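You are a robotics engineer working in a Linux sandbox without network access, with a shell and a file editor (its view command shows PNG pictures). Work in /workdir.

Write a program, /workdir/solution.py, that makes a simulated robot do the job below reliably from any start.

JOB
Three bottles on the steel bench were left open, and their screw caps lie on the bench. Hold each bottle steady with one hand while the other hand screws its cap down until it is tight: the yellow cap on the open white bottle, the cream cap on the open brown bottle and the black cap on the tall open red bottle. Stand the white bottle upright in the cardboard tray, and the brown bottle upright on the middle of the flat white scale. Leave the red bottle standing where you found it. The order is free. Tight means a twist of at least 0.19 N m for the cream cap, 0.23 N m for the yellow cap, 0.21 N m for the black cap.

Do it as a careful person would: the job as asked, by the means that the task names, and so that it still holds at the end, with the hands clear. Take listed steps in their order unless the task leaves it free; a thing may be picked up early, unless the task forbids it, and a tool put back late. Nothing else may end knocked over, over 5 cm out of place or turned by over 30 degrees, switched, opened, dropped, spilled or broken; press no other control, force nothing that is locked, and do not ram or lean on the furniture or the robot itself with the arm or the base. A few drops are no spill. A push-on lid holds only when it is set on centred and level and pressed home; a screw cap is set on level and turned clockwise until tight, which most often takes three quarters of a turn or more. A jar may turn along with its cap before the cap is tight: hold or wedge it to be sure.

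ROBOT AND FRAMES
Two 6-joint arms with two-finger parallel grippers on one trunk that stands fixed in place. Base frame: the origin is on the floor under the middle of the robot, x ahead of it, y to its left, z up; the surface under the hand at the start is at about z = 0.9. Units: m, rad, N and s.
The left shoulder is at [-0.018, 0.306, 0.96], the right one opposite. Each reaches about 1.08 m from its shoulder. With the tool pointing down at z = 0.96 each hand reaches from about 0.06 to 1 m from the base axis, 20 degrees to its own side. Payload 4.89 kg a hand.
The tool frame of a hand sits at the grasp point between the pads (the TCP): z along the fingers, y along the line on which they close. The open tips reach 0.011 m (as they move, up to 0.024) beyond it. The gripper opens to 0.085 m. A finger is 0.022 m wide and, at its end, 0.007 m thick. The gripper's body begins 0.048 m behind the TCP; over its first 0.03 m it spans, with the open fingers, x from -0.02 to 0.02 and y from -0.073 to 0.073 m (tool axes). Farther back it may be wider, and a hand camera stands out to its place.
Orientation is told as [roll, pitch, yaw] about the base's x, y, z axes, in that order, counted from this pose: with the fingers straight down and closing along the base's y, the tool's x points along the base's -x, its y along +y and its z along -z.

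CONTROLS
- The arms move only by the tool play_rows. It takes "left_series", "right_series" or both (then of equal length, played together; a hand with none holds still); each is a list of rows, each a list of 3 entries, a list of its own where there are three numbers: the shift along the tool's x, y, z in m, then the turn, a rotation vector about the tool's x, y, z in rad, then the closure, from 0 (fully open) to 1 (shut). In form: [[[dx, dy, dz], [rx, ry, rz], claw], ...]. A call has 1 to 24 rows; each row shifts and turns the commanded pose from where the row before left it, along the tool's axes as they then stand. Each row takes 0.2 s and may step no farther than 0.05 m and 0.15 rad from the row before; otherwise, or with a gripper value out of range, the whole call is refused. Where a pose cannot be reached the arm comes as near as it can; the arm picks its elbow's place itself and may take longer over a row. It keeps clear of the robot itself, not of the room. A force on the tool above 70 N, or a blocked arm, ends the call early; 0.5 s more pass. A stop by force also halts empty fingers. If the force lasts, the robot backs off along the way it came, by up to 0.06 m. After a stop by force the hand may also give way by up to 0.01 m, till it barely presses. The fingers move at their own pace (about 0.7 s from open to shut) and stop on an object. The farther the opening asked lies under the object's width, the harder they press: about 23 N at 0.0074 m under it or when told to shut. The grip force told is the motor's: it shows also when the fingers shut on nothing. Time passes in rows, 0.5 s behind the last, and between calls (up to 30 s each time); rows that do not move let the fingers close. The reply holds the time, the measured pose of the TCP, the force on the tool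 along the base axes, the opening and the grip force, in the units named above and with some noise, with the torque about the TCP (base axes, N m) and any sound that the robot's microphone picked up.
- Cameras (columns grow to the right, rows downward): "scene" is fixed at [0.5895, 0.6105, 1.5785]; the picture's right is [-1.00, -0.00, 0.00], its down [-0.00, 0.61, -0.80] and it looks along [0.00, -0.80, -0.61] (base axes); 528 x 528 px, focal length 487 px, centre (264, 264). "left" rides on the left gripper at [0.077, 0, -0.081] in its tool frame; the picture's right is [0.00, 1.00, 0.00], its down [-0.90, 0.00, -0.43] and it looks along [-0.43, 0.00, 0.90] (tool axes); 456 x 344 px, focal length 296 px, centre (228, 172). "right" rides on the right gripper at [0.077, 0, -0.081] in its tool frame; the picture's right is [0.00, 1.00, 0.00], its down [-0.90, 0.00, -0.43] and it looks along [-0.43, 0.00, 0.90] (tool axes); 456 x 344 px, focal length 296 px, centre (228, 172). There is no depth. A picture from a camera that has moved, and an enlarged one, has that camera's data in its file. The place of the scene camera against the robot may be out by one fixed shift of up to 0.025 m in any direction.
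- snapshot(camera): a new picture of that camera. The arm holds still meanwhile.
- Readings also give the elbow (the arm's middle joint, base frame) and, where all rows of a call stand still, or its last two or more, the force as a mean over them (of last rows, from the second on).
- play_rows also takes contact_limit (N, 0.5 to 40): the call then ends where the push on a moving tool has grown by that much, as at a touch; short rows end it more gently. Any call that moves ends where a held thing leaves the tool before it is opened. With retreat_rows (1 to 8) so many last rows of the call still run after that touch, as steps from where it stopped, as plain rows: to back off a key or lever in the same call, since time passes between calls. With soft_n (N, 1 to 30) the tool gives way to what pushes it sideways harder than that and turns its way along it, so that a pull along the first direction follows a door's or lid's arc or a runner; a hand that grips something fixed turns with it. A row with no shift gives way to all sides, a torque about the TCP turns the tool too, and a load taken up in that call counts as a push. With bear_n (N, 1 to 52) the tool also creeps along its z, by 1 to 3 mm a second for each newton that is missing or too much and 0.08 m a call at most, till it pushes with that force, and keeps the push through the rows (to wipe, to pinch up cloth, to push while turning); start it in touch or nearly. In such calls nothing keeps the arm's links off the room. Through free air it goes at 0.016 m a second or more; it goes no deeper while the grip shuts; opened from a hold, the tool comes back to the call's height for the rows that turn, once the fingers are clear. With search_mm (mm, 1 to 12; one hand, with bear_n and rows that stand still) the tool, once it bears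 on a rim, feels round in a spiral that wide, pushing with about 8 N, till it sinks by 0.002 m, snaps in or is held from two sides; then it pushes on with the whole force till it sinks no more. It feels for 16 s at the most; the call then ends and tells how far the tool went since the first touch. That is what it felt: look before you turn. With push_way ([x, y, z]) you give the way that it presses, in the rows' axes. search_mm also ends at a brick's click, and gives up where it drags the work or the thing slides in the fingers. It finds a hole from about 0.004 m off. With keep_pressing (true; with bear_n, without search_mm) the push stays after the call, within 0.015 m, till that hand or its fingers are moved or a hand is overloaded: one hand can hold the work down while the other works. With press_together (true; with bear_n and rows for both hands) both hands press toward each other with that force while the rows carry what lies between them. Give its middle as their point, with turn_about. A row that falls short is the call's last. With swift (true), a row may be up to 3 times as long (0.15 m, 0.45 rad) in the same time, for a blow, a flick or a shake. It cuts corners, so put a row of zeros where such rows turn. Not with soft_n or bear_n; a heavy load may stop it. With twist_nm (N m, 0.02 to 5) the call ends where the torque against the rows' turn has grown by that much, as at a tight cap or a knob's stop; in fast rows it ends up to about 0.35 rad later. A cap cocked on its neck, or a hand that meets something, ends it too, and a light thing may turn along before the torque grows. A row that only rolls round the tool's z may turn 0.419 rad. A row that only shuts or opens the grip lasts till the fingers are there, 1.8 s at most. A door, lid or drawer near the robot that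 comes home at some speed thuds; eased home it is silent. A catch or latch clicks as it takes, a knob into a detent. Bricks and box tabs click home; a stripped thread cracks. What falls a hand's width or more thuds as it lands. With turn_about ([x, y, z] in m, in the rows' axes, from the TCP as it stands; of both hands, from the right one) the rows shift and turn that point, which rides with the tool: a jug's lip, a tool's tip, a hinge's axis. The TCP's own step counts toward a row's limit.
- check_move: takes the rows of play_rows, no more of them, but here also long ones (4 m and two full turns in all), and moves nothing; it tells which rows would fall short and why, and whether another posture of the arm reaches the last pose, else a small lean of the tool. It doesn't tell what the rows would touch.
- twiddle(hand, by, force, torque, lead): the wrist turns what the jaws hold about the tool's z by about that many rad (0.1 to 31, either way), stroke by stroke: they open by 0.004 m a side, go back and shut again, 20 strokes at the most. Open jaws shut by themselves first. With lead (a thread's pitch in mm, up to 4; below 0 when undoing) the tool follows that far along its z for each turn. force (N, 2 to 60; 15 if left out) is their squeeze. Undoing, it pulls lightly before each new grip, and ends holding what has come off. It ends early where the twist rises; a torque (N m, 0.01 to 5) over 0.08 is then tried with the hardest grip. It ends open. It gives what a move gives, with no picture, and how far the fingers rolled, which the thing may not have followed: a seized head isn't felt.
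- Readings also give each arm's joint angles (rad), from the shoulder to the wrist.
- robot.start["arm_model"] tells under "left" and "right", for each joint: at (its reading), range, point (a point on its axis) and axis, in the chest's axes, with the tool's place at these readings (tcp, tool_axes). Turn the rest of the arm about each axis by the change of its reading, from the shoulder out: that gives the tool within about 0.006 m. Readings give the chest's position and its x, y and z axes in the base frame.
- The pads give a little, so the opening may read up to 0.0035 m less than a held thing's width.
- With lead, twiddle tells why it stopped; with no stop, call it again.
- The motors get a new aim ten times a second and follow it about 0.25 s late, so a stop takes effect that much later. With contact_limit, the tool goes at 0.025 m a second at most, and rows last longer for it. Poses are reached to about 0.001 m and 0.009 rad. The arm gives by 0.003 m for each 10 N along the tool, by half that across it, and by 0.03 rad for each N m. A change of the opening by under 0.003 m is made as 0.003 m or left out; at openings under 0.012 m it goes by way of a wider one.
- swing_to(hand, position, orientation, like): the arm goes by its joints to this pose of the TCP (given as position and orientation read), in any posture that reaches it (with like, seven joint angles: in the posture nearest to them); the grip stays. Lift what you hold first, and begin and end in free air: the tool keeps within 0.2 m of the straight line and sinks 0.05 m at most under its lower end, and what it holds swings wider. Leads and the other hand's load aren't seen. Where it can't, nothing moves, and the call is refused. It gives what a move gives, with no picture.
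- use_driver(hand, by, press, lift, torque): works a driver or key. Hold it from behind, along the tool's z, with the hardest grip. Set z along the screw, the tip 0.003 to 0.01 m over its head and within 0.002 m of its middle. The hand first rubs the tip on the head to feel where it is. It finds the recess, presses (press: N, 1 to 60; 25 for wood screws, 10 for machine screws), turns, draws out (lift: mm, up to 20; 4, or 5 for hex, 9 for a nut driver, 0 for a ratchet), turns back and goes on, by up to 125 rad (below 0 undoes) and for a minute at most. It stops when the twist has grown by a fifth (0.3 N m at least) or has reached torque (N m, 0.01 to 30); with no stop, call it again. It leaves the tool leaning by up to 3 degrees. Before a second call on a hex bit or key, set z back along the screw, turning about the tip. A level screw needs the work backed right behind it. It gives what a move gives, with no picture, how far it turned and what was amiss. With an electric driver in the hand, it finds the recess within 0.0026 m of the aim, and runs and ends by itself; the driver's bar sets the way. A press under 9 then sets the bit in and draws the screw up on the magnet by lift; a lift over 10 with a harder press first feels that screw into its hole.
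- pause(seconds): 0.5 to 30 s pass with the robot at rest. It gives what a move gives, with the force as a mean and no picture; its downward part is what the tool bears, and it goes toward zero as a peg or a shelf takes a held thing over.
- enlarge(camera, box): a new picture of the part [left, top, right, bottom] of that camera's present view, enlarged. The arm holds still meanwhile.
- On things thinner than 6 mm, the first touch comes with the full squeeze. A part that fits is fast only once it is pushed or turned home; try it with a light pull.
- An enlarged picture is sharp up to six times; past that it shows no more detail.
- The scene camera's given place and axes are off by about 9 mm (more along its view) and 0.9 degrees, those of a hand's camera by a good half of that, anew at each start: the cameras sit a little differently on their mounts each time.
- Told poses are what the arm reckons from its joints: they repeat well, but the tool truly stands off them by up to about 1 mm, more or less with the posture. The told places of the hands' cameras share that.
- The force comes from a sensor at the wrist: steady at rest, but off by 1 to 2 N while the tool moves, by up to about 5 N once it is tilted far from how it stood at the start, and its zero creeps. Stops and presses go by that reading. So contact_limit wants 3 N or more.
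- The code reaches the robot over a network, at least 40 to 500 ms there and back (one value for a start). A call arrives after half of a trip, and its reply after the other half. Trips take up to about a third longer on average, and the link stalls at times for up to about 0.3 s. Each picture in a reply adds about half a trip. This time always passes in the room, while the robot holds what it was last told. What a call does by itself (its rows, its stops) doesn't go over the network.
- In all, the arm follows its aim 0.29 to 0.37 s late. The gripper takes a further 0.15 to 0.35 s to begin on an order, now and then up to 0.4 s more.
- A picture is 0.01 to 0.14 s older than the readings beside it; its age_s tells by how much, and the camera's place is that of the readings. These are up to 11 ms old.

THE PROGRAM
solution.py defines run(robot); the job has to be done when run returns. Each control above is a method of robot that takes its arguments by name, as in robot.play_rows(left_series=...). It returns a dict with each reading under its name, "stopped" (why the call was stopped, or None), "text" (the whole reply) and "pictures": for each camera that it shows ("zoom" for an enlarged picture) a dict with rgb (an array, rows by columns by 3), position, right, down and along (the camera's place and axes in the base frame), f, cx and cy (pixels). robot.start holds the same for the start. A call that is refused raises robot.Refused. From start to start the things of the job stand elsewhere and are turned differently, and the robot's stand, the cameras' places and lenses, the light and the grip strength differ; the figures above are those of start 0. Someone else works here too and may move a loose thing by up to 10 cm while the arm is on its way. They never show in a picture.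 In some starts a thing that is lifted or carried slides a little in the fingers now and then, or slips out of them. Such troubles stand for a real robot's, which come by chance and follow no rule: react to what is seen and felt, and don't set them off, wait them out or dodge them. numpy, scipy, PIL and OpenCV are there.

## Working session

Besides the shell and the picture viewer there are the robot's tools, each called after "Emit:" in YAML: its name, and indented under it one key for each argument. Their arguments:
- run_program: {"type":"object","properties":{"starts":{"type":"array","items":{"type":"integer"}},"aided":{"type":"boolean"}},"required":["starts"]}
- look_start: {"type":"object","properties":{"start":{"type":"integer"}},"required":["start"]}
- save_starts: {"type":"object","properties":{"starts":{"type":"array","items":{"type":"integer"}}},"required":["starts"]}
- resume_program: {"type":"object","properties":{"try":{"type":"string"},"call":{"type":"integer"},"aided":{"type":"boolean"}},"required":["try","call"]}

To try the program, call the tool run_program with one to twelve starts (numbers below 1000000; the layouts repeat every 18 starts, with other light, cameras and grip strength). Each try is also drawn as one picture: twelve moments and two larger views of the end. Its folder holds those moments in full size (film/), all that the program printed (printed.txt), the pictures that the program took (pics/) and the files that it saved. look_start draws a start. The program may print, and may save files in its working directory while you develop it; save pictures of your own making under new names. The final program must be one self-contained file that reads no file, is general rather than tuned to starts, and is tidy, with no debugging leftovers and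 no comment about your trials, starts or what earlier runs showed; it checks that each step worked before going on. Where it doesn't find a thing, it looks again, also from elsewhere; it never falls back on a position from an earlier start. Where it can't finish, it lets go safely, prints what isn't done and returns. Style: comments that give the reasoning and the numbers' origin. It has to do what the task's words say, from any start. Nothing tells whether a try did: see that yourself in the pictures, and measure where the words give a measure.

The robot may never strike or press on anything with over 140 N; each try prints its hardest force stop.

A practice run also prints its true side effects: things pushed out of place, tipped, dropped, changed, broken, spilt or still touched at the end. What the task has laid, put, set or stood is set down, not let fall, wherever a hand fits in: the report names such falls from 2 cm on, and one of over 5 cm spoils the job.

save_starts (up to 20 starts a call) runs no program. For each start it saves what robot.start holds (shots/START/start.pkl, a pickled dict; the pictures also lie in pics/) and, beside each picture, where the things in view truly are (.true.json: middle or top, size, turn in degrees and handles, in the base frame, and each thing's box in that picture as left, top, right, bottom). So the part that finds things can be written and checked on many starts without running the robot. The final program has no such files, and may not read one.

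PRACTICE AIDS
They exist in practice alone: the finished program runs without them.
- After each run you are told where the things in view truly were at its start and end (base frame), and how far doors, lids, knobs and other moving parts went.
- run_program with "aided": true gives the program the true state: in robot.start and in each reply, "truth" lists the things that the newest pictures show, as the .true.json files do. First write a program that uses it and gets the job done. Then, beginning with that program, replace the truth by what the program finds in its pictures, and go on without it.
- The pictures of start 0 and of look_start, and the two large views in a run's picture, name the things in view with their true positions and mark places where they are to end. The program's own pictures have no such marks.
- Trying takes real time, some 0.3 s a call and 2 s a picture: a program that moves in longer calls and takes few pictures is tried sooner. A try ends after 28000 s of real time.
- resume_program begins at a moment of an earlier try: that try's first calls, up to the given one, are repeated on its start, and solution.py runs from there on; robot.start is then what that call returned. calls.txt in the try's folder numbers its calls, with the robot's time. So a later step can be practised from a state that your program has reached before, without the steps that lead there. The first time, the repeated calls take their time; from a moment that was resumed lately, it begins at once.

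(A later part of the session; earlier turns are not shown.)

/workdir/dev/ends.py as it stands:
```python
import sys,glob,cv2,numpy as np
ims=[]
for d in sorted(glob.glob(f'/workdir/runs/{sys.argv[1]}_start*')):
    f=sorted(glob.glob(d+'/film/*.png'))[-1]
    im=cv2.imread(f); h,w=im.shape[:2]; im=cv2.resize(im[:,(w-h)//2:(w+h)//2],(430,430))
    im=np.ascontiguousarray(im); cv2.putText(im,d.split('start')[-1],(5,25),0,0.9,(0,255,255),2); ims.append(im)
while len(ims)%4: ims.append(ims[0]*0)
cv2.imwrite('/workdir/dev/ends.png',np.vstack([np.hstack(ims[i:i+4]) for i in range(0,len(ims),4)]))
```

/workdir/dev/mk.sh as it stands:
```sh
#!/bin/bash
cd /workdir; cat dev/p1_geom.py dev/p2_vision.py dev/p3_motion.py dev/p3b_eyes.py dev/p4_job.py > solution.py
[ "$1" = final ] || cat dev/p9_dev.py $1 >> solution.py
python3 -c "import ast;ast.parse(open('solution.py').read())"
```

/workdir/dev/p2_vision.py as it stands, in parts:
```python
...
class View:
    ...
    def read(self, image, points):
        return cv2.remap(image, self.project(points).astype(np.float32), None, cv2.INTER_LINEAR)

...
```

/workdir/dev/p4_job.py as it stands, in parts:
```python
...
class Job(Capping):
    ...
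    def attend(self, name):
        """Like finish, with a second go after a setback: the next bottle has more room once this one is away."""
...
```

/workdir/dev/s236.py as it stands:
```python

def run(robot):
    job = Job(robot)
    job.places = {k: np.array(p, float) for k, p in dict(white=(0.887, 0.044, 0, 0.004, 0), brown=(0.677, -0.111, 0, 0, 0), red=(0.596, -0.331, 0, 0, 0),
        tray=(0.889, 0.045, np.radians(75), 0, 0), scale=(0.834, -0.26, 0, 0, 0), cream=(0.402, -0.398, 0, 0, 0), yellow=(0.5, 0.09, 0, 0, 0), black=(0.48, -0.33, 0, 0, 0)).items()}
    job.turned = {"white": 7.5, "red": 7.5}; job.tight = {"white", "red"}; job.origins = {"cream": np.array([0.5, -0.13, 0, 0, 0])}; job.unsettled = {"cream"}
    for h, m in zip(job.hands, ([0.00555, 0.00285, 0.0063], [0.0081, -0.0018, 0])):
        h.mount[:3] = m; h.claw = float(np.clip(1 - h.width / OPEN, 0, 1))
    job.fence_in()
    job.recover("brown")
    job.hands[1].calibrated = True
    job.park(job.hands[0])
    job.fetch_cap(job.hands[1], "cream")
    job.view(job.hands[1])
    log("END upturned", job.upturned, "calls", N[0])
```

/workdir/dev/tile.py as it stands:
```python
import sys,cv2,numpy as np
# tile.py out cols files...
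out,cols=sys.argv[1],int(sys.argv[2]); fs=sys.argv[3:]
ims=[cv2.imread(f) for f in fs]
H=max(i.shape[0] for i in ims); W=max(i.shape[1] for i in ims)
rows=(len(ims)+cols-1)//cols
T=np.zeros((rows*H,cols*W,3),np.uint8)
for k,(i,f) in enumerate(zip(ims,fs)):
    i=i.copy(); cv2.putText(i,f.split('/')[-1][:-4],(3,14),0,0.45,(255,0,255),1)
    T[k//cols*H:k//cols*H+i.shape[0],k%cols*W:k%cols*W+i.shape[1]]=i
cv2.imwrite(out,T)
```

Emit:
run_program:
  starts: [236,217,238,239,240,241,242,243,244,245,246,247]

```text
start 236: the program ran to its end; ended at 407 s after 215 calls; force stops 0; side effects: none; picture: runs/038_start236/film.png
truly, at the start (base frame, m): fabric whitener bottle middle [0.629, 0.095, 0.998], turned -157.0 degrees; pine disinfectant bottle middle [0.677, -0.11, 0.992], turned 108.0 degrees; red floor cleaner bottle middle [0.596, -0.33, 1.033], turned 0.0 degrees; display tray top [0.889, 0.045, 0.904], turned 75.0 degrees; kitchen scale pan top [0.834, -0.26, 0.918], turned -90.0 degrees; black cap middle [0.48, -0.33, 0.914], turned -90.0 degrees; yellow cap middle [0.5, 0.09, 0.911], turned -90.0 degrees; cream cap middle [0.5, -0.13, 0.909], turned -90.0 degrees
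truly, at the end (base frame, m): fabric whitener bottle middle [0.889, 0.046, 1.002], turned -144.0 degrees; pine disinfectant bottle middle [0.834, -0.262, 1.01], turned 105.0 degrees; red floor cleaner bottle middle [0.596, -0.33, 1.033], turned 0.0 degrees; display tray top [0.889, 0.045, 0.904], turned 75.0 degrees; kitchen scale pan top [0.834, -0.26, 0.918], turned -90.0 degrees; black cap middle [0.596, -0.33, 1.156], turned 32.0 degrees
truly, parts that move: kitchen scale tare button slides from 0 (shut) to 2 (open) mm: -0 at the start, -0 to -0 on the way, -0 at the end; price checker switch turns from 8 (shut) to -8 (open) degrees: -8 at the start, -8 to -8 on the way, -8 at the end

start 217: the program ran to its end; ended at 394 s after 204 calls; force stops 0; side effects: none; picture: runs/038_start217/film.png
truly, at the start (base frame, m): fabric whitener bottle middle [0.679, 0.187, 0.998], turned 105.0 degrees; pine disinfectant bottle middle [0.722, -0.13, 0.992], turned -90.0 degrees; red floor cleaner bottle middle [0.694, -0.332, 1.033], turned 140.0 degrees; display tray top [0.88, 0.046, 0.904], turned -116.0 degrees; kitchen scale pan top [0.96, -0.26, 0.918], turned -90.0 degrees; black cap middle [0.53, -0.33, 0.914], turned -90.0 degrees; yellow cap middle [0.55, 0.09, 0.911], turned -90.0 degrees; cream cap middle [0.55, -0.13, 0.909], turned -90.0 degrees
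truly, at the end (base frame, m): fabric whitener bottle middle [0.884, 0.046, 1.002], turned 89.0 degrees; pine disinfectant bottle middle [0.961, -0.261, 1.01], turned -92.0 degrees; red floor cleaner bottle middle [0.694, -0.333, 1.033], turned 140.0 degrees; display tray top [0.88, 0.046, 0.904], turned -116.0 degrees; black cap middle [0.694, -0.333, 1.156], turned -17.0 degrees
truly, parts that move: kitchen scale tare button slides from 0 (shut) to 2 (open) mm: -0 at the start, -0 to -0 on the way, -0 at the end; price checker switch turns from 8 (shut) to -8 (open) degrees: -8 at the start, -8 to -8 on the way, -8 at the end

start 238: the program ran to its end; ended at 398 s after 203 calls; force stops 0; side effects: none; picture: runs/038_start238/film.png
truly, at the start (base frame, m): fabric whitener bottle middle [0.719, 0.145, 0.998], turned -110.0 degrees; pine disinfectant bottle middle [0.712, -0.037, 0.992], turned -77.0 degrees; red floor cleaner bottle middle [0.723, -0.257, 1.033], turned 15.0 degrees; display tray top [0.943, 0.11, 0.904], turned -154.0 degrees; kitchen scale pan top [0.928, -0.161, 0.918], turned -90.0 degrees; yellow cap middle [0.55, 0.14, 0.911], turned -90.0 degrees
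truly, at the end (base frame, m): fabric whitener bottle middle [0.943, 0.109, 1.002], turned -89.0 degrees; pine disinfectant bottle middle [0.929, -0.161, 1.01], turned -78.0 degrees; red floor cleaner bottle middle [0.724, -0.257, 1.033], turned 15.0 degrees; kitchen scale pan top [0.928, -0.161, 0.918], turned -90.0 degrees; black cap middle [0.724, -0.257, 1.156], turned -7.0 degrees
truly, parts that move: kitchen scale tare button slides from 0 (shut) to 2 (open) mm: -0 at the start, -0 to -0 on the way, -0 at the end; price checker switch turns from 8 (shut) to -8 (open) degrees: -8 at the start, -8 to -8 on the way, -8 at the end

start 239: the program ran to its end; ended at 421 s after 222 calls; force stops 0; side effects: none; picture: runs/038_start239/film.png
truly, at the start (base frame, m): fabric whitener bottle middle [0.643, 0.059, 0.998], turned 115.0 degrees; pine disinfectant bottle middle [0.569, -0.08, 0.992], turned -90.0 degrees; red floor cleaner bottle middle [0.569, -0.28, 1.033], turned 0.0 degrees; display tray top [0.86, 0.103, 0.904], turned 147.0 degrees; kitchen scale pan top [0.807, -0.21, 0.918], turned -90.0 degrees; yellow cap middle [0.5, 0.14, 0.911], turned -90.0 degrees; cream cap middle [0.5, -0.08, 0.909], turned -90.0 degrees
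truly, at the end (base frame, m): fabric whitener bottle middle [0.86, 0.104, 1.002], turned 153.0 degrees; pine disinfectant bottle middle [0.803, -0.209, 1.01], turned -89.0 degrees; red floor cleaner bottle middle [0.569, -0.28, 1.033], turned 0.0 degrees; display tray top [0.86, 0.103, 0.904], turned 147.0 degrees; kitchen scale pan top [0.807, -0.21, 0.918], turned -90.0 degrees; black cap middle [0.569, -0.28, 1.156], turned -29.0 degrees
truly, parts that move: kitchen scale tare button slides from 0 (shut) to 2 (open) mm: -0 at the start, -0 to -0 on the way, -0 at the end

start 240: the program ran to its end; ended at 393 s after 202 calls; force stops 0; side effects: none; picture: runs/038_start240/film.png
truly, at the start (base frame, m): fabric whitener bottle middle [0.638, 0.301, 0.998], turned -85.0 degrees; pine disinfectant bottle middle [0.638, 0.055, 0.992], turned -71.0 degrees; red floor cleaner bottle middle [0.625, -0.212, 1.033], turned 101.0 degrees; display tray top [0.836, 0.174, 0.904], turned -2.0 degrees; kitchen scale pan top [0.825, -0.11, 0.918], turned -90.0 degrees; black cap middle [0.48, -0.18, 0.914], turned -90.0 degrees; yellow cap middle [0.5, 0.24, 0.911], turned -90.0 degrees; cream cap middle [0.5, 0.02, 0.909], turned -90.0 degrees
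truly, at the end (base frame, m): fabric whitener bottle middle [0.839, 0.177, 1.002], turned -84.0 degrees; pine disinfectant bottle middle [0.824, -0.111, 1.01], turned -69.0 degrees; red floor cleaner bottle middle [0.627, -0.212, 1.033], turned 101.0 degrees; kitchen scale pan top [0.825, -0.11, 0.918], turned -90.0 degrees; black cap middle [0.627, -0.212, 1.156], turned -7.0 degrees
truly, parts that move: kitchen scale tare button slides from 0 (shut) to 2 (open) mm: -0 at the start, -0 to -0 on the way, -0 at the end; price checker switch turns from 8 (shut) to -8 (open) degrees: -8 at the start, -8 to -8 on the way, -8 at the end

start 241: the program ran to its end; ended at 512 s after 210 calls; force stops 0; side effects: none; picture: runs/038_start241/film.png
truly, at the start (base frame, m): fabric whitener bottle middle [0.695, 0.066, 0.998], turned 98.0 degrees; pine disinfectant bottle middle [0.692, -0.064, 0.992], turned -64.0 degrees; red floor cleaner bottle middle [0.644, -0.329, 1.033], turned -2.0 degrees; display tray top [0.902, 0.117, 0.904], turned 59.0 degrees; kitchen scale pan top [0.878, -0.176, 0.918], turned -90.0 degrees; black cap middle [0.48, -0.28, 0.914], turned -90.0 degrees; cream cap middle [0.5, -0.08, 0.909], turned -90.0 degrees; yellow cap middle [0.5, 0.14, 0.911], turned -90.0 degrees
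truly, at the end (base frame, m): fabric whitener bottle middle [0.903, 0.116, 1.002], turned 105.0 degrees; pine disinfectant bottle middle [0.88, -0.176, 1.01], turned -65.0 degrees; red floor cleaner bottle middle [0.644, -0.33, 1.033], turned -2.0 degrees; kitchen scale pan top [0.878, -0.176, 0.918], turned -90.0 degrees; black cap middle [0.644, -0.33, 1.156], turned -14.0 degrees
truly, parts that move: kitchen scale tare button slides from 0 (shut) to 2 (open) mm: -0 at the start, -0 to -0 on the way, -0 at the end; printer power switch turns from 8 (shut) to -8 (open) degrees: 8 at the start, 8 to 8 on the way, 8 at the end

start 242: the program ran to its end; ended at 400 s after 206 calls; force stops 0; side effects: none; picture: runs/038_start242/film.png
truly, at the start (base frame, m): fabric whitener bottle middle [0.631, 0.061, 0.998], turned 51.0 degrees; pine disinfectant bottle middle [0.645, -0.1, 0.992], turned 156.0 degrees; red floor cleaner bottle middle [0.705, -0.289, 1.033], turned 116.0 degrees; display tray top [0.91, 0.051, 0.904], turned -140.0 degrees; kitchen scale pan top [0.912, -0.26, 0.918], turned -90.0 degrees; black cap middle [0.48, -0.33, 0.914], turned -90.0 degrees; yellow cap middle [0.5, 0.09, 0.911], turned -90.0 degrees; cream cap middle [0.5, -0.13, 0.909], turned -90.0 degrees
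truly, at the end (base frame, m): fabric whitener bottle middle [0.905, 0.053, 1.002], turned 97.0 degrees; pine disinfectant bottle middle [0.914, -0.263, 1.01], turned 161.0 degrees; red floor cleaner bottle middle [0.704, -0.29, 1.033], turned 116.0 degrees; kitchen scale pan top [0.912, -0.26, 0.918], turned -90.0 degrees; black cap middle [0.704, -0.29, 1.156], turned -13.0 degrees
truly, parts that move: kitchen scale tare button slides from 0 (shut) to 2 (open) mm: -0 at the start, -0 to -0 on the way, -0 at the end; price checker switch turns from 8 (shut) to -8 (open) degrees: -8 at the start, -8 to -8 on the way, -8 at the end

start 243: the program ran to its end; ended at 467 s after 220 calls; force stops 0; side effects: none; picture: runs/038_start243/film.png
truly, at the start (base frame, m): fabric whitener bottle middle [0.64, 0.334, 0.998], turned 150.0 degrees; pine disinfectant bottle middle [0.658, 0.12, 0.992], turned 38.0 degrees; red floor cleaner bottle middle [0.586, -0.18, 1.033], turned 0.0 degrees; display tray top [0.886, 0.159, 0.904], turned -109.0 degrees; kitchen scale pan top [0.824, -0.11, 0.918], turned -90.0 degrees; black cap middle [0.48, -0.18, 0.914], turned -90.0 degrees; cream cap middle [0.5, 0.02, 0.909], turned -90.0 degrees
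truly, at the end (base frame, m): fabric whitener bottle middle [0.887, 0.16, 1.002], turned 128.0 degrees; pine disinfectant bottle middle [0.825, -0.115, 1.01], turned 37.0 degrees; red floor cleaner bottle middle [0.586, -0.181, 1.033], turned 0.0 degrees; kitchen scale pan top [0.824, -0.11, 0.918], turned -90.0 degrees; black cap middle [0.586, -0.181, 1.156], turned 29.0 degrees
truly, parts that move: kitchen scale tare button slides from 0 (shut) to 2 (open) mm: -0 at the start, -0 to -0 on the way, -0 at the end; price checker switch turns from 8 (shut) to -8 (open) degrees: -8 at the start, -8 to -8 on the way, -8 at the end

start 244: the program ran to its end; ended at 459 s after 234 calls; force stops 0; side effects: none; picture: runs/038_start244/film.png
truly, at the start (base frame, m): fabric whitener bottle middle [0.692, 0.173, 0.998], turned 162.0 degrees; pine disinfectant bottle middle [0.622, 0.02, 0.992], turned -90.0 degrees; red floor cleaner bottle middle [0.622, -0.18, 1.033], turned 0.0 degrees; display tray top [0.94, 0.18, 0.904], turned -43.0 degrees; kitchen scale pan top [0.86, -0.11, 0.918], turned -90.0 degrees; black cap middle [0.53, -0.18, 0.914], turned -90.0 degrees; cream cap middle [0.55, 0.02, 0.909], turned -90.0 degrees
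truly, at the end (base frame, m): fabric whitener bottle middle [0.939, 0.18, 1.002], turned 146.0 degrees; pine disinfectant bottle middle [0.859, -0.107, 1.01], turned -90.0 degrees; red floor cleaner bottle middle [0.622, -0.181, 1.033], turned 0.0 degrees; display tray top [0.94, 0.18, 0.904], turned -43.0 degrees; kitchen scale pan top [0.86, -0.11, 0.918], turned -90.0 degrees; black cap middle [0.622, -0.181, 1.156], turned -64.0 degrees
truly, parts that move: kitchen scale tare button slides from 0 (shut) to 2 (open) mm: -0 at the start, -0 to -0 on the way, -0 at the end; price checker switch turns from 8 (shut) to -8 (open) degrees: -8 at the start, -8 to -8 on the way, -8 at the end

start 245: the program ran to its end; ended at 423 s after 219 calls; force stops 0; side effects: none; picture: runs/038_start245/film.png
truly, at the start (base frame, m): fabric whitener bottle middle [0.74, 0.17, 0.998], turned -90.0 degrees; pine disinfectant bottle middle [0.74, -0.03, 0.992], turned -90.0 degrees; red floor cleaner bottle middle [0.74, -0.23, 1.033], turned 0.0 degrees; display tray top [0.96, 0.1, 0.904], turned 0.0 degrees; kitchen scale pan top [0.978, -0.16, 0.918], turned -90.0 degrees; black cap middle [0.58, -0.23, 0.914], turned -90.0 degrees; cream cap middle [0.6, -0.03, 0.909], turned -90.0 degrees
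truly, at the end (base frame, m): fabric whitener bottle middle [0.954, 0.091, 1.002], turned -73.0 degrees; pine disinfectant bottle middle [0.975, -0.161, 1.01], turned -103.0 degrees; red floor cleaner bottle middle [0.74, -0.231, 1.033], turned 0.0 degrees; display tray top [0.96, 0.1, 0.904], turned 0.0 degrees; kitchen scale pan top [0.978, -0.16, 0.918], turned -90.0 degrees; black cap middle [0.74, -0.231, 1.156], turned -1.0 degrees
truly, parts that move: top bench drawer slides from 0 (shut) to 400 (open) mm: 0 at the start, 0 to 0 on the way, 0 at the end; middle bench drawer slides from 0 (shut) to 400 (open) mm: 0 at the start, 0 to 0 on the way, 0 at the end; kitchen scale tare button slides from 0 (shut) to 2 (open) mm: -0 at the start, -0 to -0 on the way, -0 at the end; price checker switch turns from 8 (shut) to -8 (open) degrees: -8 at the start, -8 to -8 on the way, -8 at the end

start 246: the program ran to its end; ended at 477 s after 222 calls; force stops 0; side effects: none; picture: runs/038_start246/film.png
truly, at the start (base frame, m): fabric whitener bottle middle [0.697, 0.158, 0.998], turned -54.0 degrees; pine disinfectant bottle middle [0.678, -0.15, 0.992], turned 50.0 degrees; red floor cleaner bottle middle [0.677, -0.358, 1.033], turned -71.0 degrees; display tray top [0.953, 0.033, 0.904], turned 163.0 degrees; kitchen scale pan top [0.985, -0.26, 0.918], turned -90.0 degrees; yellow cap middle [0.55, 0.09, 0.911], turned -90.0 degrees
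truly, at the end (base frame, m): fabric whitener bottle middle [0.953, 0.032, 1.002], turned -59.0 degrees; pine disinfectant bottle middle [0.987, -0.266, 1.01], turned 50.0 degrees; red floor cleaner bottle middle [0.677, -0.355, 1.033], turned -72.0 degrees; kitchen scale pan top [0.985, -0.26, 0.918], turned -90.0 degrees; black cap middle [0.677, -0.355, 1.156], turned -18.0 degrees
truly, parts that move: kitchen scale tare button slides from 0 (shut) to 2 (open) mm: -0 at the start, -0 to -0 on the way, -0 at the end; price checker switch turns from 8 (shut) to -8 (open) degrees: -8 at the start, -8 to -8 on the way, -8 at the end

start 247: the program ran to its end; ended at 517 s after 257 calls; force stops 0; side effects: none; picture: runs/038_start247/film.png
truly, at the start (base frame, m): fabric whitener bottle middle [0.727, 0.099, 0.998], turned 64.0 degrees; pine disinfectant bottle middle [0.674, -0.03, 0.992], turned -90.0 degrees; red floor cleaner bottle middle [0.674, -0.23, 1.033], turned 0.0 degrees; display tray top [0.943, 0.198, 0.904], turned 42.0 degrees; kitchen scale pan top [0.912, -0.16, 0.918], turned -90.0 degrees
truly, at the end (base frame, m): fabric whitener bottle middle [0.944, 0.197, 1.002], turned 85.0 degrees; pine disinfectant bottle middle [0.907, -0.166, 1.01], turned -92.0 degrees; red floor cleaner bottle middle [0.674, -0.23, 1.033], turned 0.0 degrees; display tray top [0.943, 0.198, 0.904], turned 42.0 degrees; kitchen scale pan top [0.912, -0.16, 0.918], turned -90.0 degrees; black cap middle [0.674, -0.23, 1.156], turned -15.0 degrees
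truly, parts that move: kitchen scale tare button slides from 0 (shut) to 2 (open) mm: -0 at the start, -0 to -0 on the way, -0 at the end; price checker switch turns from 8 (shut) to -8 (open) degrees: -8 at the start, -8 to -8 on the way, -8 at the end
Looking again, since the white bottle has left the fingers.
```

```bash
cd /workdir && python3 dev/ends.py 038 && python3 - <<'E'
s=open('dev/s236.py').read()
s=s[:s.index('    job.hands[1].calibrated')]+'''    for _ in range(2):
        job.attend("brown")
        if "brown" not in job.troubles: break
    log("END", job.troubles, job.tight, "calls", N[0])
'''
open('dev/s236b.py','w').write(s)
E
```

```text
(no output)
```

View /workdir/dev/ends.png

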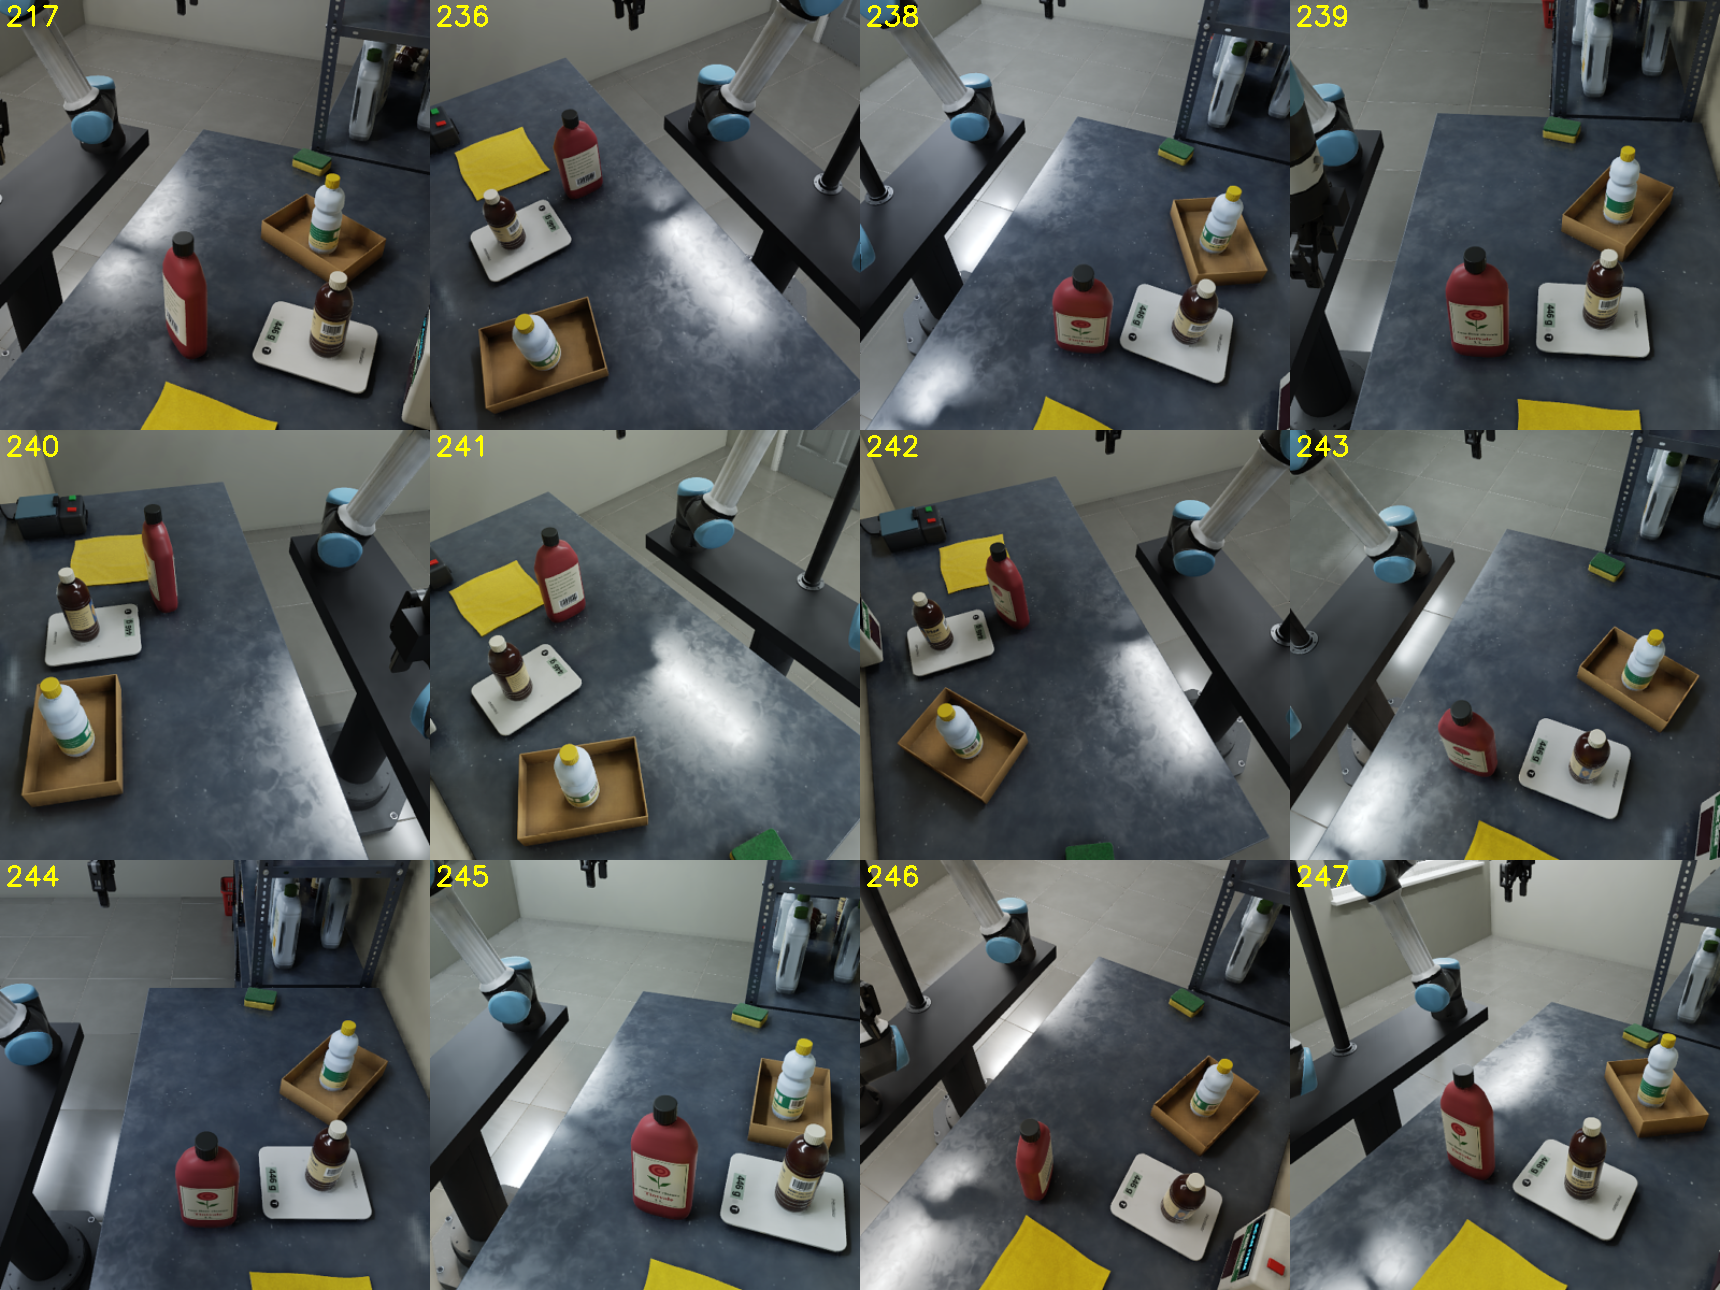

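View /workdir/runs/038_start247/film.png

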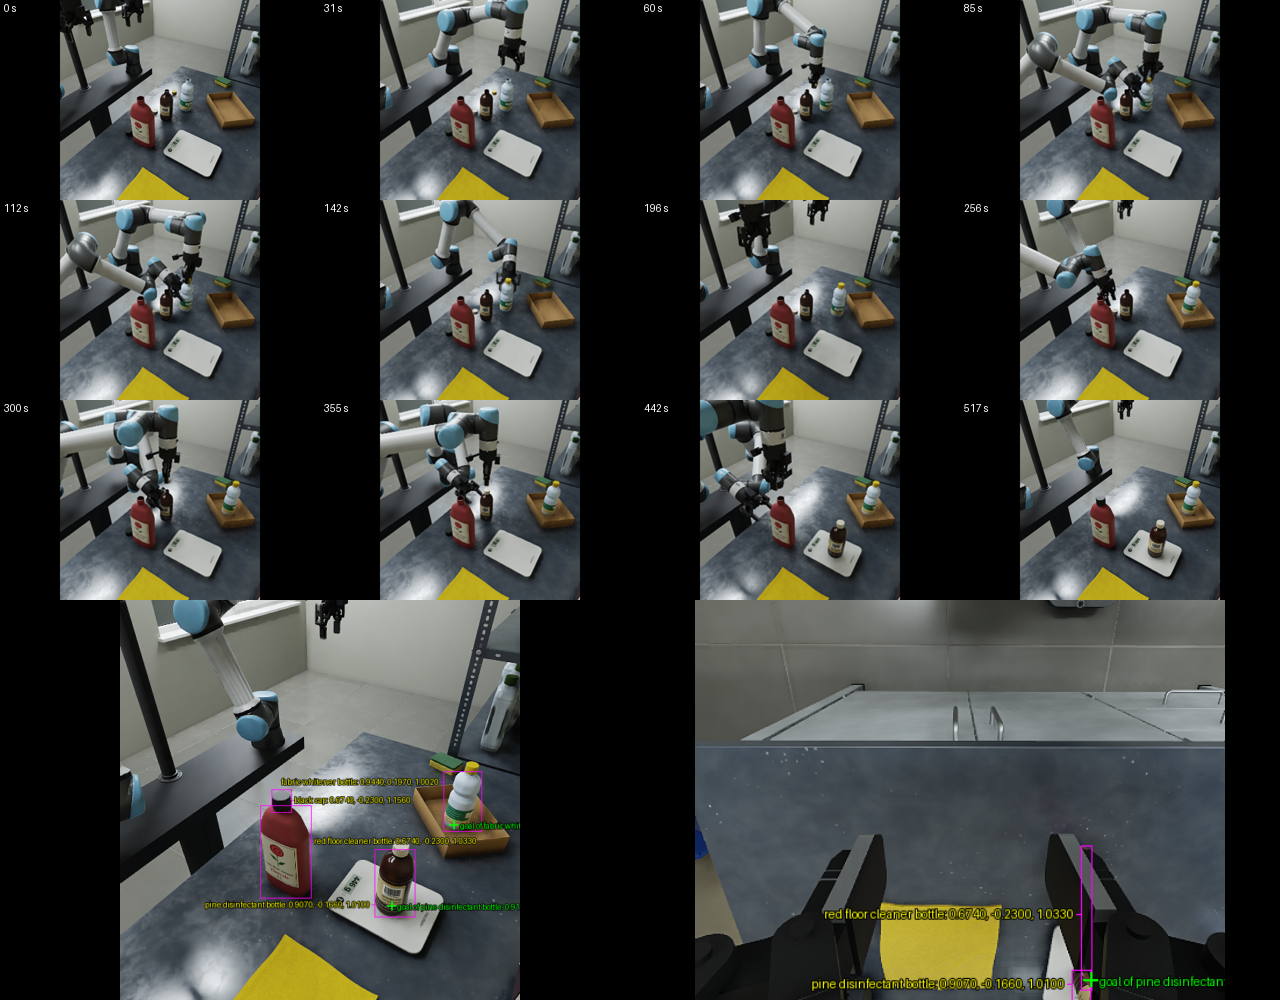

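```bash
cd /workdir && dev/mk.sh dev/s236b.py
```

```text
(no output)
```

Emit:
resume_program:
  try: "035_start236"
  call: 300

```text
start 236: the program ran to its end; ended at 961 s after 175 calls; force stops 1, the hardest at 80 N; side effects: none; picture: runs/039_start236/film.png
truly, at the start (base frame, m): fabric whitener bottle middle [0.629, 0.095, 0.998], turned -157.0 degrees; pine disinfectant bottle middle [0.677, -0.11, 0.992], turned 108.0 degrees; red floor cleaner bottle middle [0.596, -0.33, 1.033], turned 0.0 degrees; display tray top [0.889, 0.045, 0.904], turned 75.0 degrees; kitchen scale pan top [0.834, -0.26, 0.918], turned -90.0 degrees; black cap middle [0.48, -0.33, 0.914], turned -90.0 degrees; yellow cap middle [0.5, 0.09, 0.911], turned -90.0 degrees; cream cap middle [0.5, -0.13, 0.909], turned -90.0 degrees
truly, at the end (base frame, m): fabric whitener bottle middle [0.887, 0.044, 1.002], turned -144.0 degrees; pine disinfectant bottle middle [0.677, -0.111, 0.992], turned 107.0 degrees; red floor cleaner bottle middle [0.596, -0.331, 1.033], turned 0.0 degrees; display tray top [0.889, 0.045, 0.904], turned 75.0 degrees; kitchen scale pan top [0.834, -0.26, 0.918], turned -90.0 degrees; black cap middle [0.596, -0.331, 1.156], turned 32.0 degrees
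truly, parts that move: kitchen scale tare button slides from 0 (shut) to 2 (open) mm: -0 at the start, -0 to -0 on the way, -0 at the end; left cupboard door turns from 0 (shut) to 100 (open) degrees: 0 at the start, 0 to 0 on the way, 0 at the end; top bench drawer slides from 0 (shut) to 400 (open) mm: 0 at the start, 0 to 0 on the way, 0 at the end
Looking again, since the fingers did not close on the cream cap.
Looking again, since the cream cap has fallen over where it cannot be stood up.
Looking again, since the cream cap has fallen over where it cannot be stood up.
Looking again, since the cream cap has fallen over where it cannot be stood up.
```

```bash
cd /workdir && cp dev/old/final_v5.py solution.py && md5sum solution.py; d=$(ls -d runs/039*); grep -v " ODD " $d/log.txt | cut -c1-170; grep "left the tool" $d/log.txt | cut -c1-200
```

```text
ba1237d03a77c08643793f173cfdf9f6  solution.py
   0.0 recover #0 brown
 615.0 survey #6
 634.1   -> survey v4 {'white': ([0.88, 0.045, -0.0, 0.004, 0.0], ''), 'brown': ([0.683, -0.117, 0.0, 0.0, 0.0], ''), 'red': ([0.599, -0.333, 0.013, 0.0, 0.0], ''), 'tray
 634.1 finish #16 brown
 634.1 cap_bottle #16 brown
 653.3 calibrate #18 right brown
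 657.7   look v5 brown [0.677, -0.113, -0.0, 0.0, 0.0] shift 7.4 match 0.467 seen 1.0 err  cpu 1.8
 665.6   look v6 brown [0.679, -0.108, -0.0, 0.0, 0.0] shift 5.2 match 0.498 seen 1.0 err  cpu 1.8
 665.6   -> calibrate [6.911, -0.78, -0.432, -11.058, -12.892, 0.0]
 665.6 pick_cap #24 right cream
 665.6 plan_turn #24 cream
 665.6   -> plan_turn right [0.016, 0.018, 0.785, 0.03] [0.42, -0.422, 0.928, -0.886, -0.785] [0.5, -0.13] 0.0
 677.8   look v7 cream [0.403, -0.4, -0.886, 0.0, 0.0] shift 2.2 match 0.723 seen 1.0 err  cpu 0.4
 677.8 plan_turn #29 cream
 677.8   -> plan_turn right [0.016, 0.018, -0.785, 0.03] [0.41, -0.411, 0.929, -1.039, -0.785] [0.5, -0.13] -1.571
 681.2   look v8 cream [0.403, -0.4, -0.886, 0.0, 0.0] shift 0.2 match 0.71 seen 1.0 err  cpu 0.3
 697.4   -> haul slid 2.119
 699.9 plan_turn #42 cream
 699.9   -> plan_turn right [0.016, 0.018, 1.571, 0.03] [0.506, -0.128, 0.934, 0.326, 0.0] [0.472, -0.102] 1.571
 704.2   look v9 cream [0.494, -0.139, 0.326, 0.015, 1.571] shift 7.1 match 0.712 seen 1.0 err  cpu 1.7
 704.2 plan_turn #46 cream
 704.2   -> plan_turn right [0.016, 0.018, 1.571, 0.03] [0.509, -0.134, 0.934, 0.326, 0.0] [0.472, -0.102] 1.571
 708.8   look v10 cream [0.494, -0.139, 0.317, 0.015, 1.571] shift 0.2 match 0.735 seen 1.0 err  cpu 1.8
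 723.2   -> haul slid -1.3
 725.9 plan_turn #60 cream
 725.9   -> plan_turn right [0.016, 0.018, 0.785, 0.03] [0.49, -0.094, 0.928, 0.398, -0.785] [0.5, -0.13] 0.0
 729.6   look v11 cream [0.465, -0.105, 0.407, 0.015, 1.571] shift 2.0 match 0.687 seen 1.0 err  cpu 0.5
 745.6   -> haul slid 2.147
 752.1   look v12 cream [0.5, -0.13, 0.326, 0.0, 0.0] shift 0.4 match 0.743 seen 1.0 err  cpu 0.1
 759.2 hold #83 right brown
 763.7   look v13 brown [0.679, -0.112, -0.0, 0.0, 0.0] shift 1.7 match 0.493 seen 1.0 err  cpu 0.4
 769.7   look v14 brown [0.678, -0.111, -0.0, 0.0, 0.0] shift 1.2 match 0.488 seen 1.0 err  cpu 0.3
 773.9 seat #92 right brown 3.068
 783.9 screw #96 right brown 3.068 -2.532
 787.5 SETBACK in screw the fingers did not close on the cream cap
 787.5 SETBACK in cap_bottle the fingers did not close on the cream cap
 787.5 SETBACK in finish the fingers did not close on the cream cap
 787.5 recover #99 brown
 807.9 survey #109
 826.7   -> survey v19 {'white': ([0.88, 0.045, -0.0, 0.004, 0.0], ''), 'brown': ([0.677, -0.113, 0.0, 0.0, 0.0], ''), 'red': ([0.597, -0.331, 0.022, 0.0, 0.0], ''), 'tra
 826.7 finish #119 brown
 826.7 cap_bottle #119 brown
 844.8 calibrate #121 right brown
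 844.8   -> calibrate [6.911, -0.78, -0.432, -11.058, -12.892, 0.0]
 844.8 pick_cap #121 right cream
 853.1   look v20 cream [1.071, -0.233, 0.0, 0.0, 0.0] shift 0.0 match 0.0 seen 0.0 err  cpu 1.5
 856.3 watch #126 cream
 860.1   look v21 cream [1.059, -0.241, 1.008, 0.015, 1.571] shift 14.8 match 0.716 seen 1.0 err  cpu 1.6
 860.1 plan_turn #129 cream
 860.1 SETBACK in plan_turn the cream cap has fallen over where it cannot be stood up
 860.1 SETBACK in pick_cap the cream cap has fallen over where it cannot be stood up
 860.1 SETBACK in cap_bottle the cream cap has fallen over where it cannot be stood up
 860.1 SETBACK in finish the cream cap has fallen over where it cannot be stood up
 860.1 recover #129 brown
 867.2 survey #133
 885.6   -> survey v25 {'white': ([0.88, 0.045, -0.0, 0.004, 0.0], ''), 'brown': ([0.677, -0.113, 0.0, 0.0, 0.0], ''), 'red': ([0.597, -0.33, 0.022, 0.0, 0.0], ''), 'tray
 885.6 finish #143 brown
 885.6 cap_bottle #143 brown
 901.2 calibrate #145 right brown
 901.2   -> calibrate [6.911, -0.78, -0.432, -11.058, -12.892, 0.0]
 901.2 pick_cap #145 right cream
 901.2 plan_turn #145 cream
 901.2 SETBACK in plan_turn the cream cap has fallen over where it cannot be stood up
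 901.2 SETBACK in pick_cap the cream cap has fallen over where it cannot be stood up
 901.2 SETBACK in cap_bottle the cream cap has fallen over where it cannot be stood up
 901.2 SETBACK in finish the cream cap has fallen over where it cannot be stood up
 901.2 recover #145 brown
 906.1 survey #149
 924.6   -> survey v29 {'white': ([0.881, 0.045, -0.0, 0.004, 0.0], ''), 'brown': ([0.678, -0.113, -0.0, 0.0, 0.0], ''), 'red': ([0.597, -0.33, 0.022, 0.0, 0.0], ''), 'tr
 924.6 finish #159 brown
 924.6 cap_bottle #159 brown
 936.9 calibrate #161 right brown
 936.9   -> calibrate [6.911, -0.78, -0.432, -11.058, -12.892, 0.0]
 936.9 pick_cap #161 right cream
 936.9 plan_turn #161 cream
 936.9 SETBACK in plan_turn the cream cap has fallen over where it cannot be stood up
 936.9 SETBACK in pick_cap the cream cap has fallen over where it cannot be stood up
 936.9 SETBACK in cap_bottle the cream cap has fallen over where it cannot be stood up
 936.9 SETBACK in finish the cream cap has fallen over where it cannot be stood up
 936.9 recover #161 brown
 941.4 survey #165
 960.7   -> survey v33 {'white': ([0.88, 0.045, -0.0, 0.004, 0.0], ''), 'brown': ([0.677, -0.113, -0.0, 0.0, 0.0], ''), 'red': ([0.597, -0.33, 0.013, 0.0, 0.0], ''), 'tra
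 960.7 END {'brown': Setback('the cream cap has fallen over where it cannot be stood up')} {'red', 'white'} calls 175
```

View /workdir/runs/039_start236/film.png

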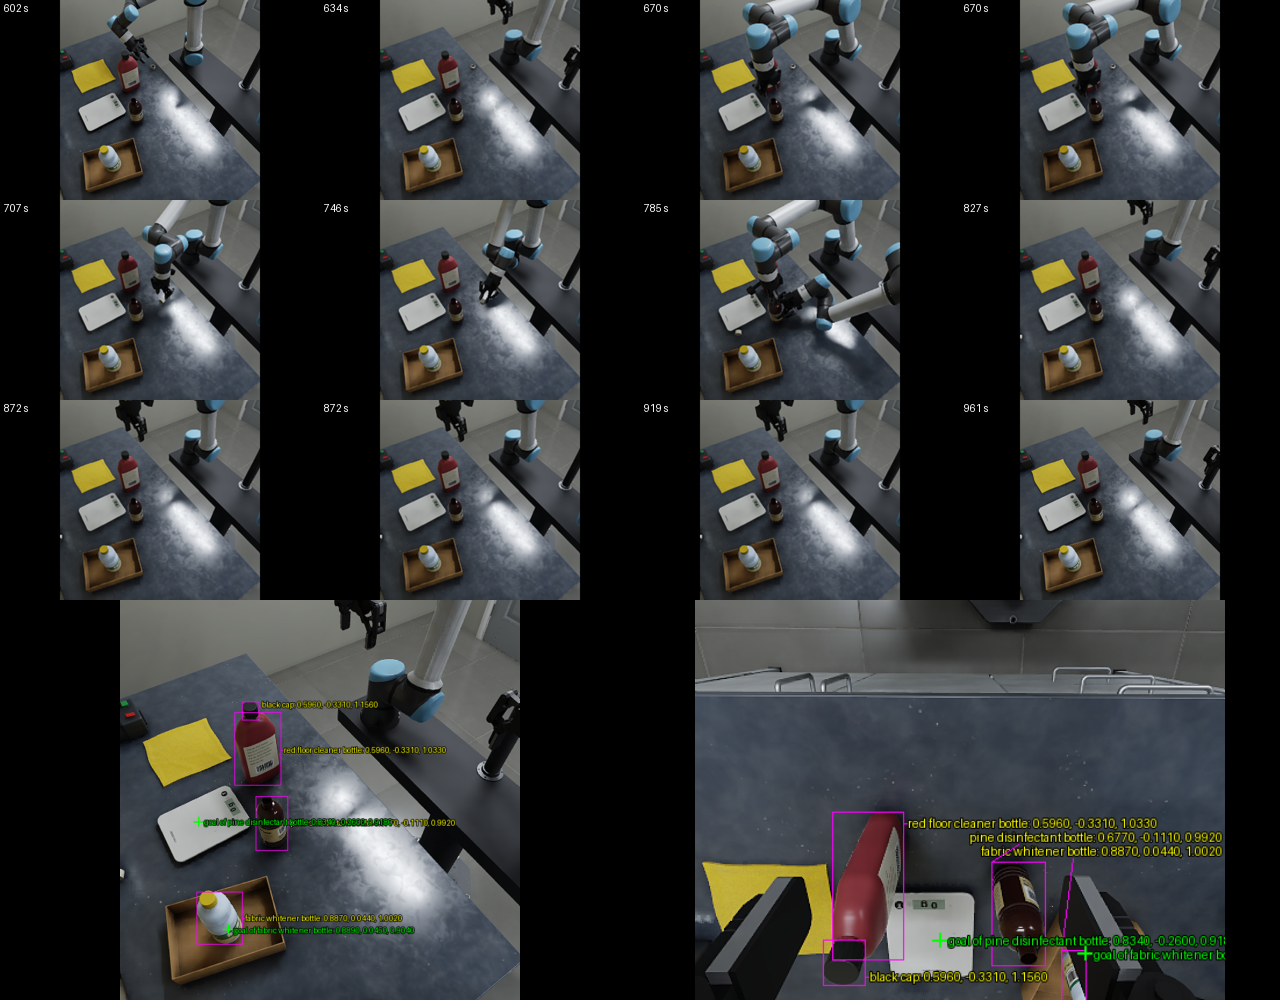

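```bash
cd /workdir; d=runs/039_start236; awk '$1>745 && $1<792' $d/log.txt | sed "s/{'stops so far.*//" | cut -c1-260; python3 dev/tile.py dev/t.png 3 $d/v012.png $d/v013.png $d/v014.png $d/v015.png $d/v020.png $d/v021.png; python3 - <<'E'
import re,glob,numpy as np
# depth at which a cap first meets something, in earlier logged tries
for f in sorted(glob.glob('runs/02[4-9]*/log.txt')+glob.glob('runs/03[01]*/log.txt'))[:3]:
    L=open(f).read().split('\n')
    for i,l in enumerate(L):
        if ' seat ' in l and '#' in l: print(f[5:17],l); print('\n'.join(x[:210] for x in L[i+1:i+3]))
E
```

```text
 745.6 ODD 73 right {'contact_limit': 5}  14 (right hand): the force on the tool changed by as much as was asked; the [487.4, -134.0, 931.3, 0.325, 0.785] w 0.03 F [-0.5, 0.9, 0.9] M -0.08 
 745.6   -> haul slid 2.147
 746.8 ODD 74 right {}  [487.3, -134.0, 931.3, 0.325, 0.785] w 0.05 F [-0.5, 1.3, 0.8] M -0.15 
 748.1 ODD 75 right {}  [447.4, -147.7, 973.7, 0.327, 0.783] w 0.05 F [-0.9, 0.6, 0.7] M -0.11 
 749.2 ODD 76 right {}  [447.3, -147.8, 973.8, 0.325, 0.782] w 0.05 F [-0.6, 0.5, 0.2] M -0.08 
 752.1 ODD 78 right {}  [499.0, -130.2, 987.8, -0.023, 0.004] w 0.05 F [-0.7, -1.7, 0.2] M -0.04 
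 752.1   look v12 cream [0.5, -0.13, 0.326, 0.0, 0.0] shift 0.4 match 0.743 seen 1.0 err  cpu 0.1
 753.5 ODD 80 right {}  [500.4, -129.9, 962.6, -0.021, 0.002] w 0.05 F [-0.5, -0.9, 0.8] M 0.0 
 755.8 ODD 81 right {'contact_limit': 8}  [501.1, -129.9, 927.2, -0.021, -0.002] w 0.05 F [-0.4, -1.2, 0.3] M -0.01 
 757.9 ODD 82 right {}  [501.1, -129.8, 927.3, -0.021, -0.002] w 0.03 F [-0.3, -1.3, 0.3] M 0.01 
 759.2 ODD 83 right {}  [501.0, -129.8, 976.8, -0.021, -0.0] w 0.03 F [-0.4, -1.5, -0.2] M -0.02 
 759.2 hold #83 right brown
 760.1 ODD 84 left {}  [380.8, 419.8, 1300.6, 0.0, 0.001] w 0.085 F [0.7, -0.2, 0.9] M -0.02 
 763.7 ODD 86 right {}  [679.1, -110.6, 1160.0, 0.265, -0.003] w 0.03 F [-0.6, -1.1, 0.2] M 0.0 
 763.7   look v13 brown [0.679, -0.112, -0.0, 0.0, 0.0] shift 1.7 match 0.493 seen 1.0 err  cpu 0.4
 769.7 ODD 89 left {}  [606.4, -97.5, 989.9, -0.195, 1.131] w 0.085 F [-0.3, 1.6, 0.9] M -0.21 
 769.7   look v14 brown [0.678, -0.111, -0.0, 0.0, 0.0] shift 1.2 match 0.488 seen 1.0 err  cpu 0.3
 771.9 ODD 91 left {}  [674.0, -110.1, 990.0, -0.193, 1.133] w 0.085 F [-0.6, 1.0, 0.8] M -0.13 
 773.9 ODD 92 left {}  [674.1, -110.0, 990.3, -0.195, 1.137] w 0.068 F [0.0, 0.7, 1.1] M -0.11 
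 773.9 seat #92 right brown 3.068
 778.9 ODD 93 right {}  [677.8, -110.6, 1160.2, 3.067, 0.0] w 0.03 F [-1.3, -1.3, 0.7] M -0.01 
 780.2 ODD 95 right {}  [678.3, -109.7, 1130.5, 3.074, 0.0] w 0.03 F [-0.5, -1.1, 0.9] M -0.01 
 783.9 ODD 96 right {'contact_limit': 4}  15 (right hand): the force on the tool changed by as much as was asked; the [678.6, -110.0, 1106.5, 3.065, 0.002] w 0.03 F [-0.5, -0.9, 0.9] M 0.01 
 783.9 screw #96 right brown 3.068 -2.532
 785.1 ODD 97 right {}  [678.6, -110.0, 1106.5, 3.065, 0.002] w 0.044 F [-0.8, -1.0, 0.9] M 0.0 {'heard': 'thud', 'stops so far': '1, the hardest at 80 N'}
 786.0 ODD 98 right {}  [678.6, -110.0, 1106.5, 3.065, 0.002] w 0.044 F [-0.6, -0.9, 0.5] M 0.01 
 787.5 ODD 99 right {}  [678.2, -110.1, 1108.7, 3.074, 0.0] w 0.0 F [-0.9, -2.1, 4.7] M -0.01 
 787.5 SETBACK in screw the fingers did not close on the cream cap
 787.5 SETBACK in cap_bottle the fingers did not close on the cream cap
 787.5 SETBACK in finish the fingers did not close on the cream cap
 787.5 recover #99 brown
 789.4 ODD 100 right {}  [678.1, -110.2, 1108.9, 3.074, 0.002] w 0.02 F [-0.6, -1.9, 1.4] M -0.02 
 790.8 ODD 101 right {}  [678.6, -110.2, 1166.6, 3.074, 0.002] w 0.02 F [-0.2, -1.4, 0.5] M -0.02 
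024_start124   68.2 seat #33 left white 2.417
  73.1   look v10 white [0.58, 0.065, -0.0, 0.0, 0.0] shift 1.9 match 0.532 seen 0.881 err  cpu 0.6
  79.5   play 38 left {'contact_limit': 4}  13 (left hand): the force on the tool changed by as much as was asked; the  [578.8, 64.7, 1124.2, 2.422, 0.002] w 0.03 F [0.5, -0.3, -0.2] M 0.03 
024_start124  221.6 seat #104 right brown 3.124
 226.7   look v20 brown [0.591, -0.1, -0.0, 0.0, 0.0] shift 0.9 match 0.332 seen 1.0 err  cpu 0.9
 234.4   play 109 right {'contact_limit': 4}  17 (right hand): the force on the tool changed by as much as was asked; the [591.1, -99.5, 1102.3, 3.121, 0.0] w 0.03 F [-0.6, -1.2, 1.3] M 0.01 
024_start124  400.6 seat #191 right red 2.813
 405.6   look v31 red [0.544, -0.28, 0.004, 0.0, 0.0] shift 4.4 match 0.494 seen 1.0 err  cpu 0.6
 413.4   play 197 right {'contact_limit': 4}  14 (right hand): the force on the tool changed by as much as was asked; the [544.5, -280.0, 1189.7, 2.81, -0.006] w 0.036 F [-0.9, -0.4, 2.2] M 0.04 
024_start127   74.8 seat #37 left white 2.643
  79.7   look v11 white [0.679, 0.187, -0.0, 0.0, 0.0] shift 0.5 match 0.535 seen 0.901 err  cpu 0.3
  86.2   play 41 left {'contact_limit': 4}  18 (left hand): the force on the tool changed by as much as was asked; the  [678.9, 186.8, 1112.1, 2.642, 0.003] w 0.03 F [0.6, 0.6, 0.2] M 0.01 
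024_start127  218.8 seat #104 right brown 3.023
 223.9   look v21 brown [0.721, -0.133, -0.0, 0.0, 0.0] shift 2.0 match 0.359 seen 0.946 err  cpu 2.2
 230.9   play 108 right {'contact_limit': 4}  12 (right hand): the force on the tool changed by as much as was asked; the [721.3, -133.3, 1112.3, 3.021, 0.002] w 0.03 F [-0.3, 0.2, 1.6] M 0.0 
024_start127  344.2 seat #165 right red 2.723
 349.3   look v29 red [0.693, -0.336, -0.702, 0.0, 0.0] shift 2.3 match 0.419 seen 0.859 err  cpu 1.4
 357.7   play 171 right {'contact_limit': 4}  12 (right hand): the force on the tool changed by as much as was asked; the [692.8, -336.1, 1194.7, 2.726, -0.002] w 0.037 F [0.1, 0.3, 0.5] M 0.0 
024_start144   70.7 seat #32 left white 2.398
  75.7   look v10 white [0.675, 0.013, -0.0, 0.0, 0.0] shift 0.3 match 0.559 seen 0.88 err  cpu 1.9
  84.1   play 36 left {'contact_limit': 4}  19 (left hand): the force on the tool changed by as much as was asked; the  [675.0, 13.2, 1109.3, 2.393, -0.005] w 0.03 F [1.1, -0.1, 0.5] M 0.03 
024_start144  225.6 seat #101 right brown 2.955
 230.6   look v20 brown [0.684, -0.186, -0.0, 0.0, 0.0] shift 1.9 match 0.371 seen 0.984 err  cpu 1.8
 237.3   play 105 right {'contact_limit': 4}  11 (right hand): the force on the tool changed by as much as was asked; the [684.2, -186.5, 1112.6, 2.955, 0.002] w 0.03 F [0.3, -0.2, 1.5] M 0.01 
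024_start144  427.2 seat #194 right red 2.662
 432.2   look v33 red [0.693, -0.373, -0.249, 0.0, 0.0] shift 2.6 match 0.584 seen 1.0 err  cpu 0.2
 442.3   play 200 right {'contact_limit': 4}  22 (right hand): the force on the tool changed by as much as was asked; the [693.2, -373.2, 1170.6, 2.667, -0.0] w 0.036 F [1.3, -0.6, 1.0] M 0.02 
```

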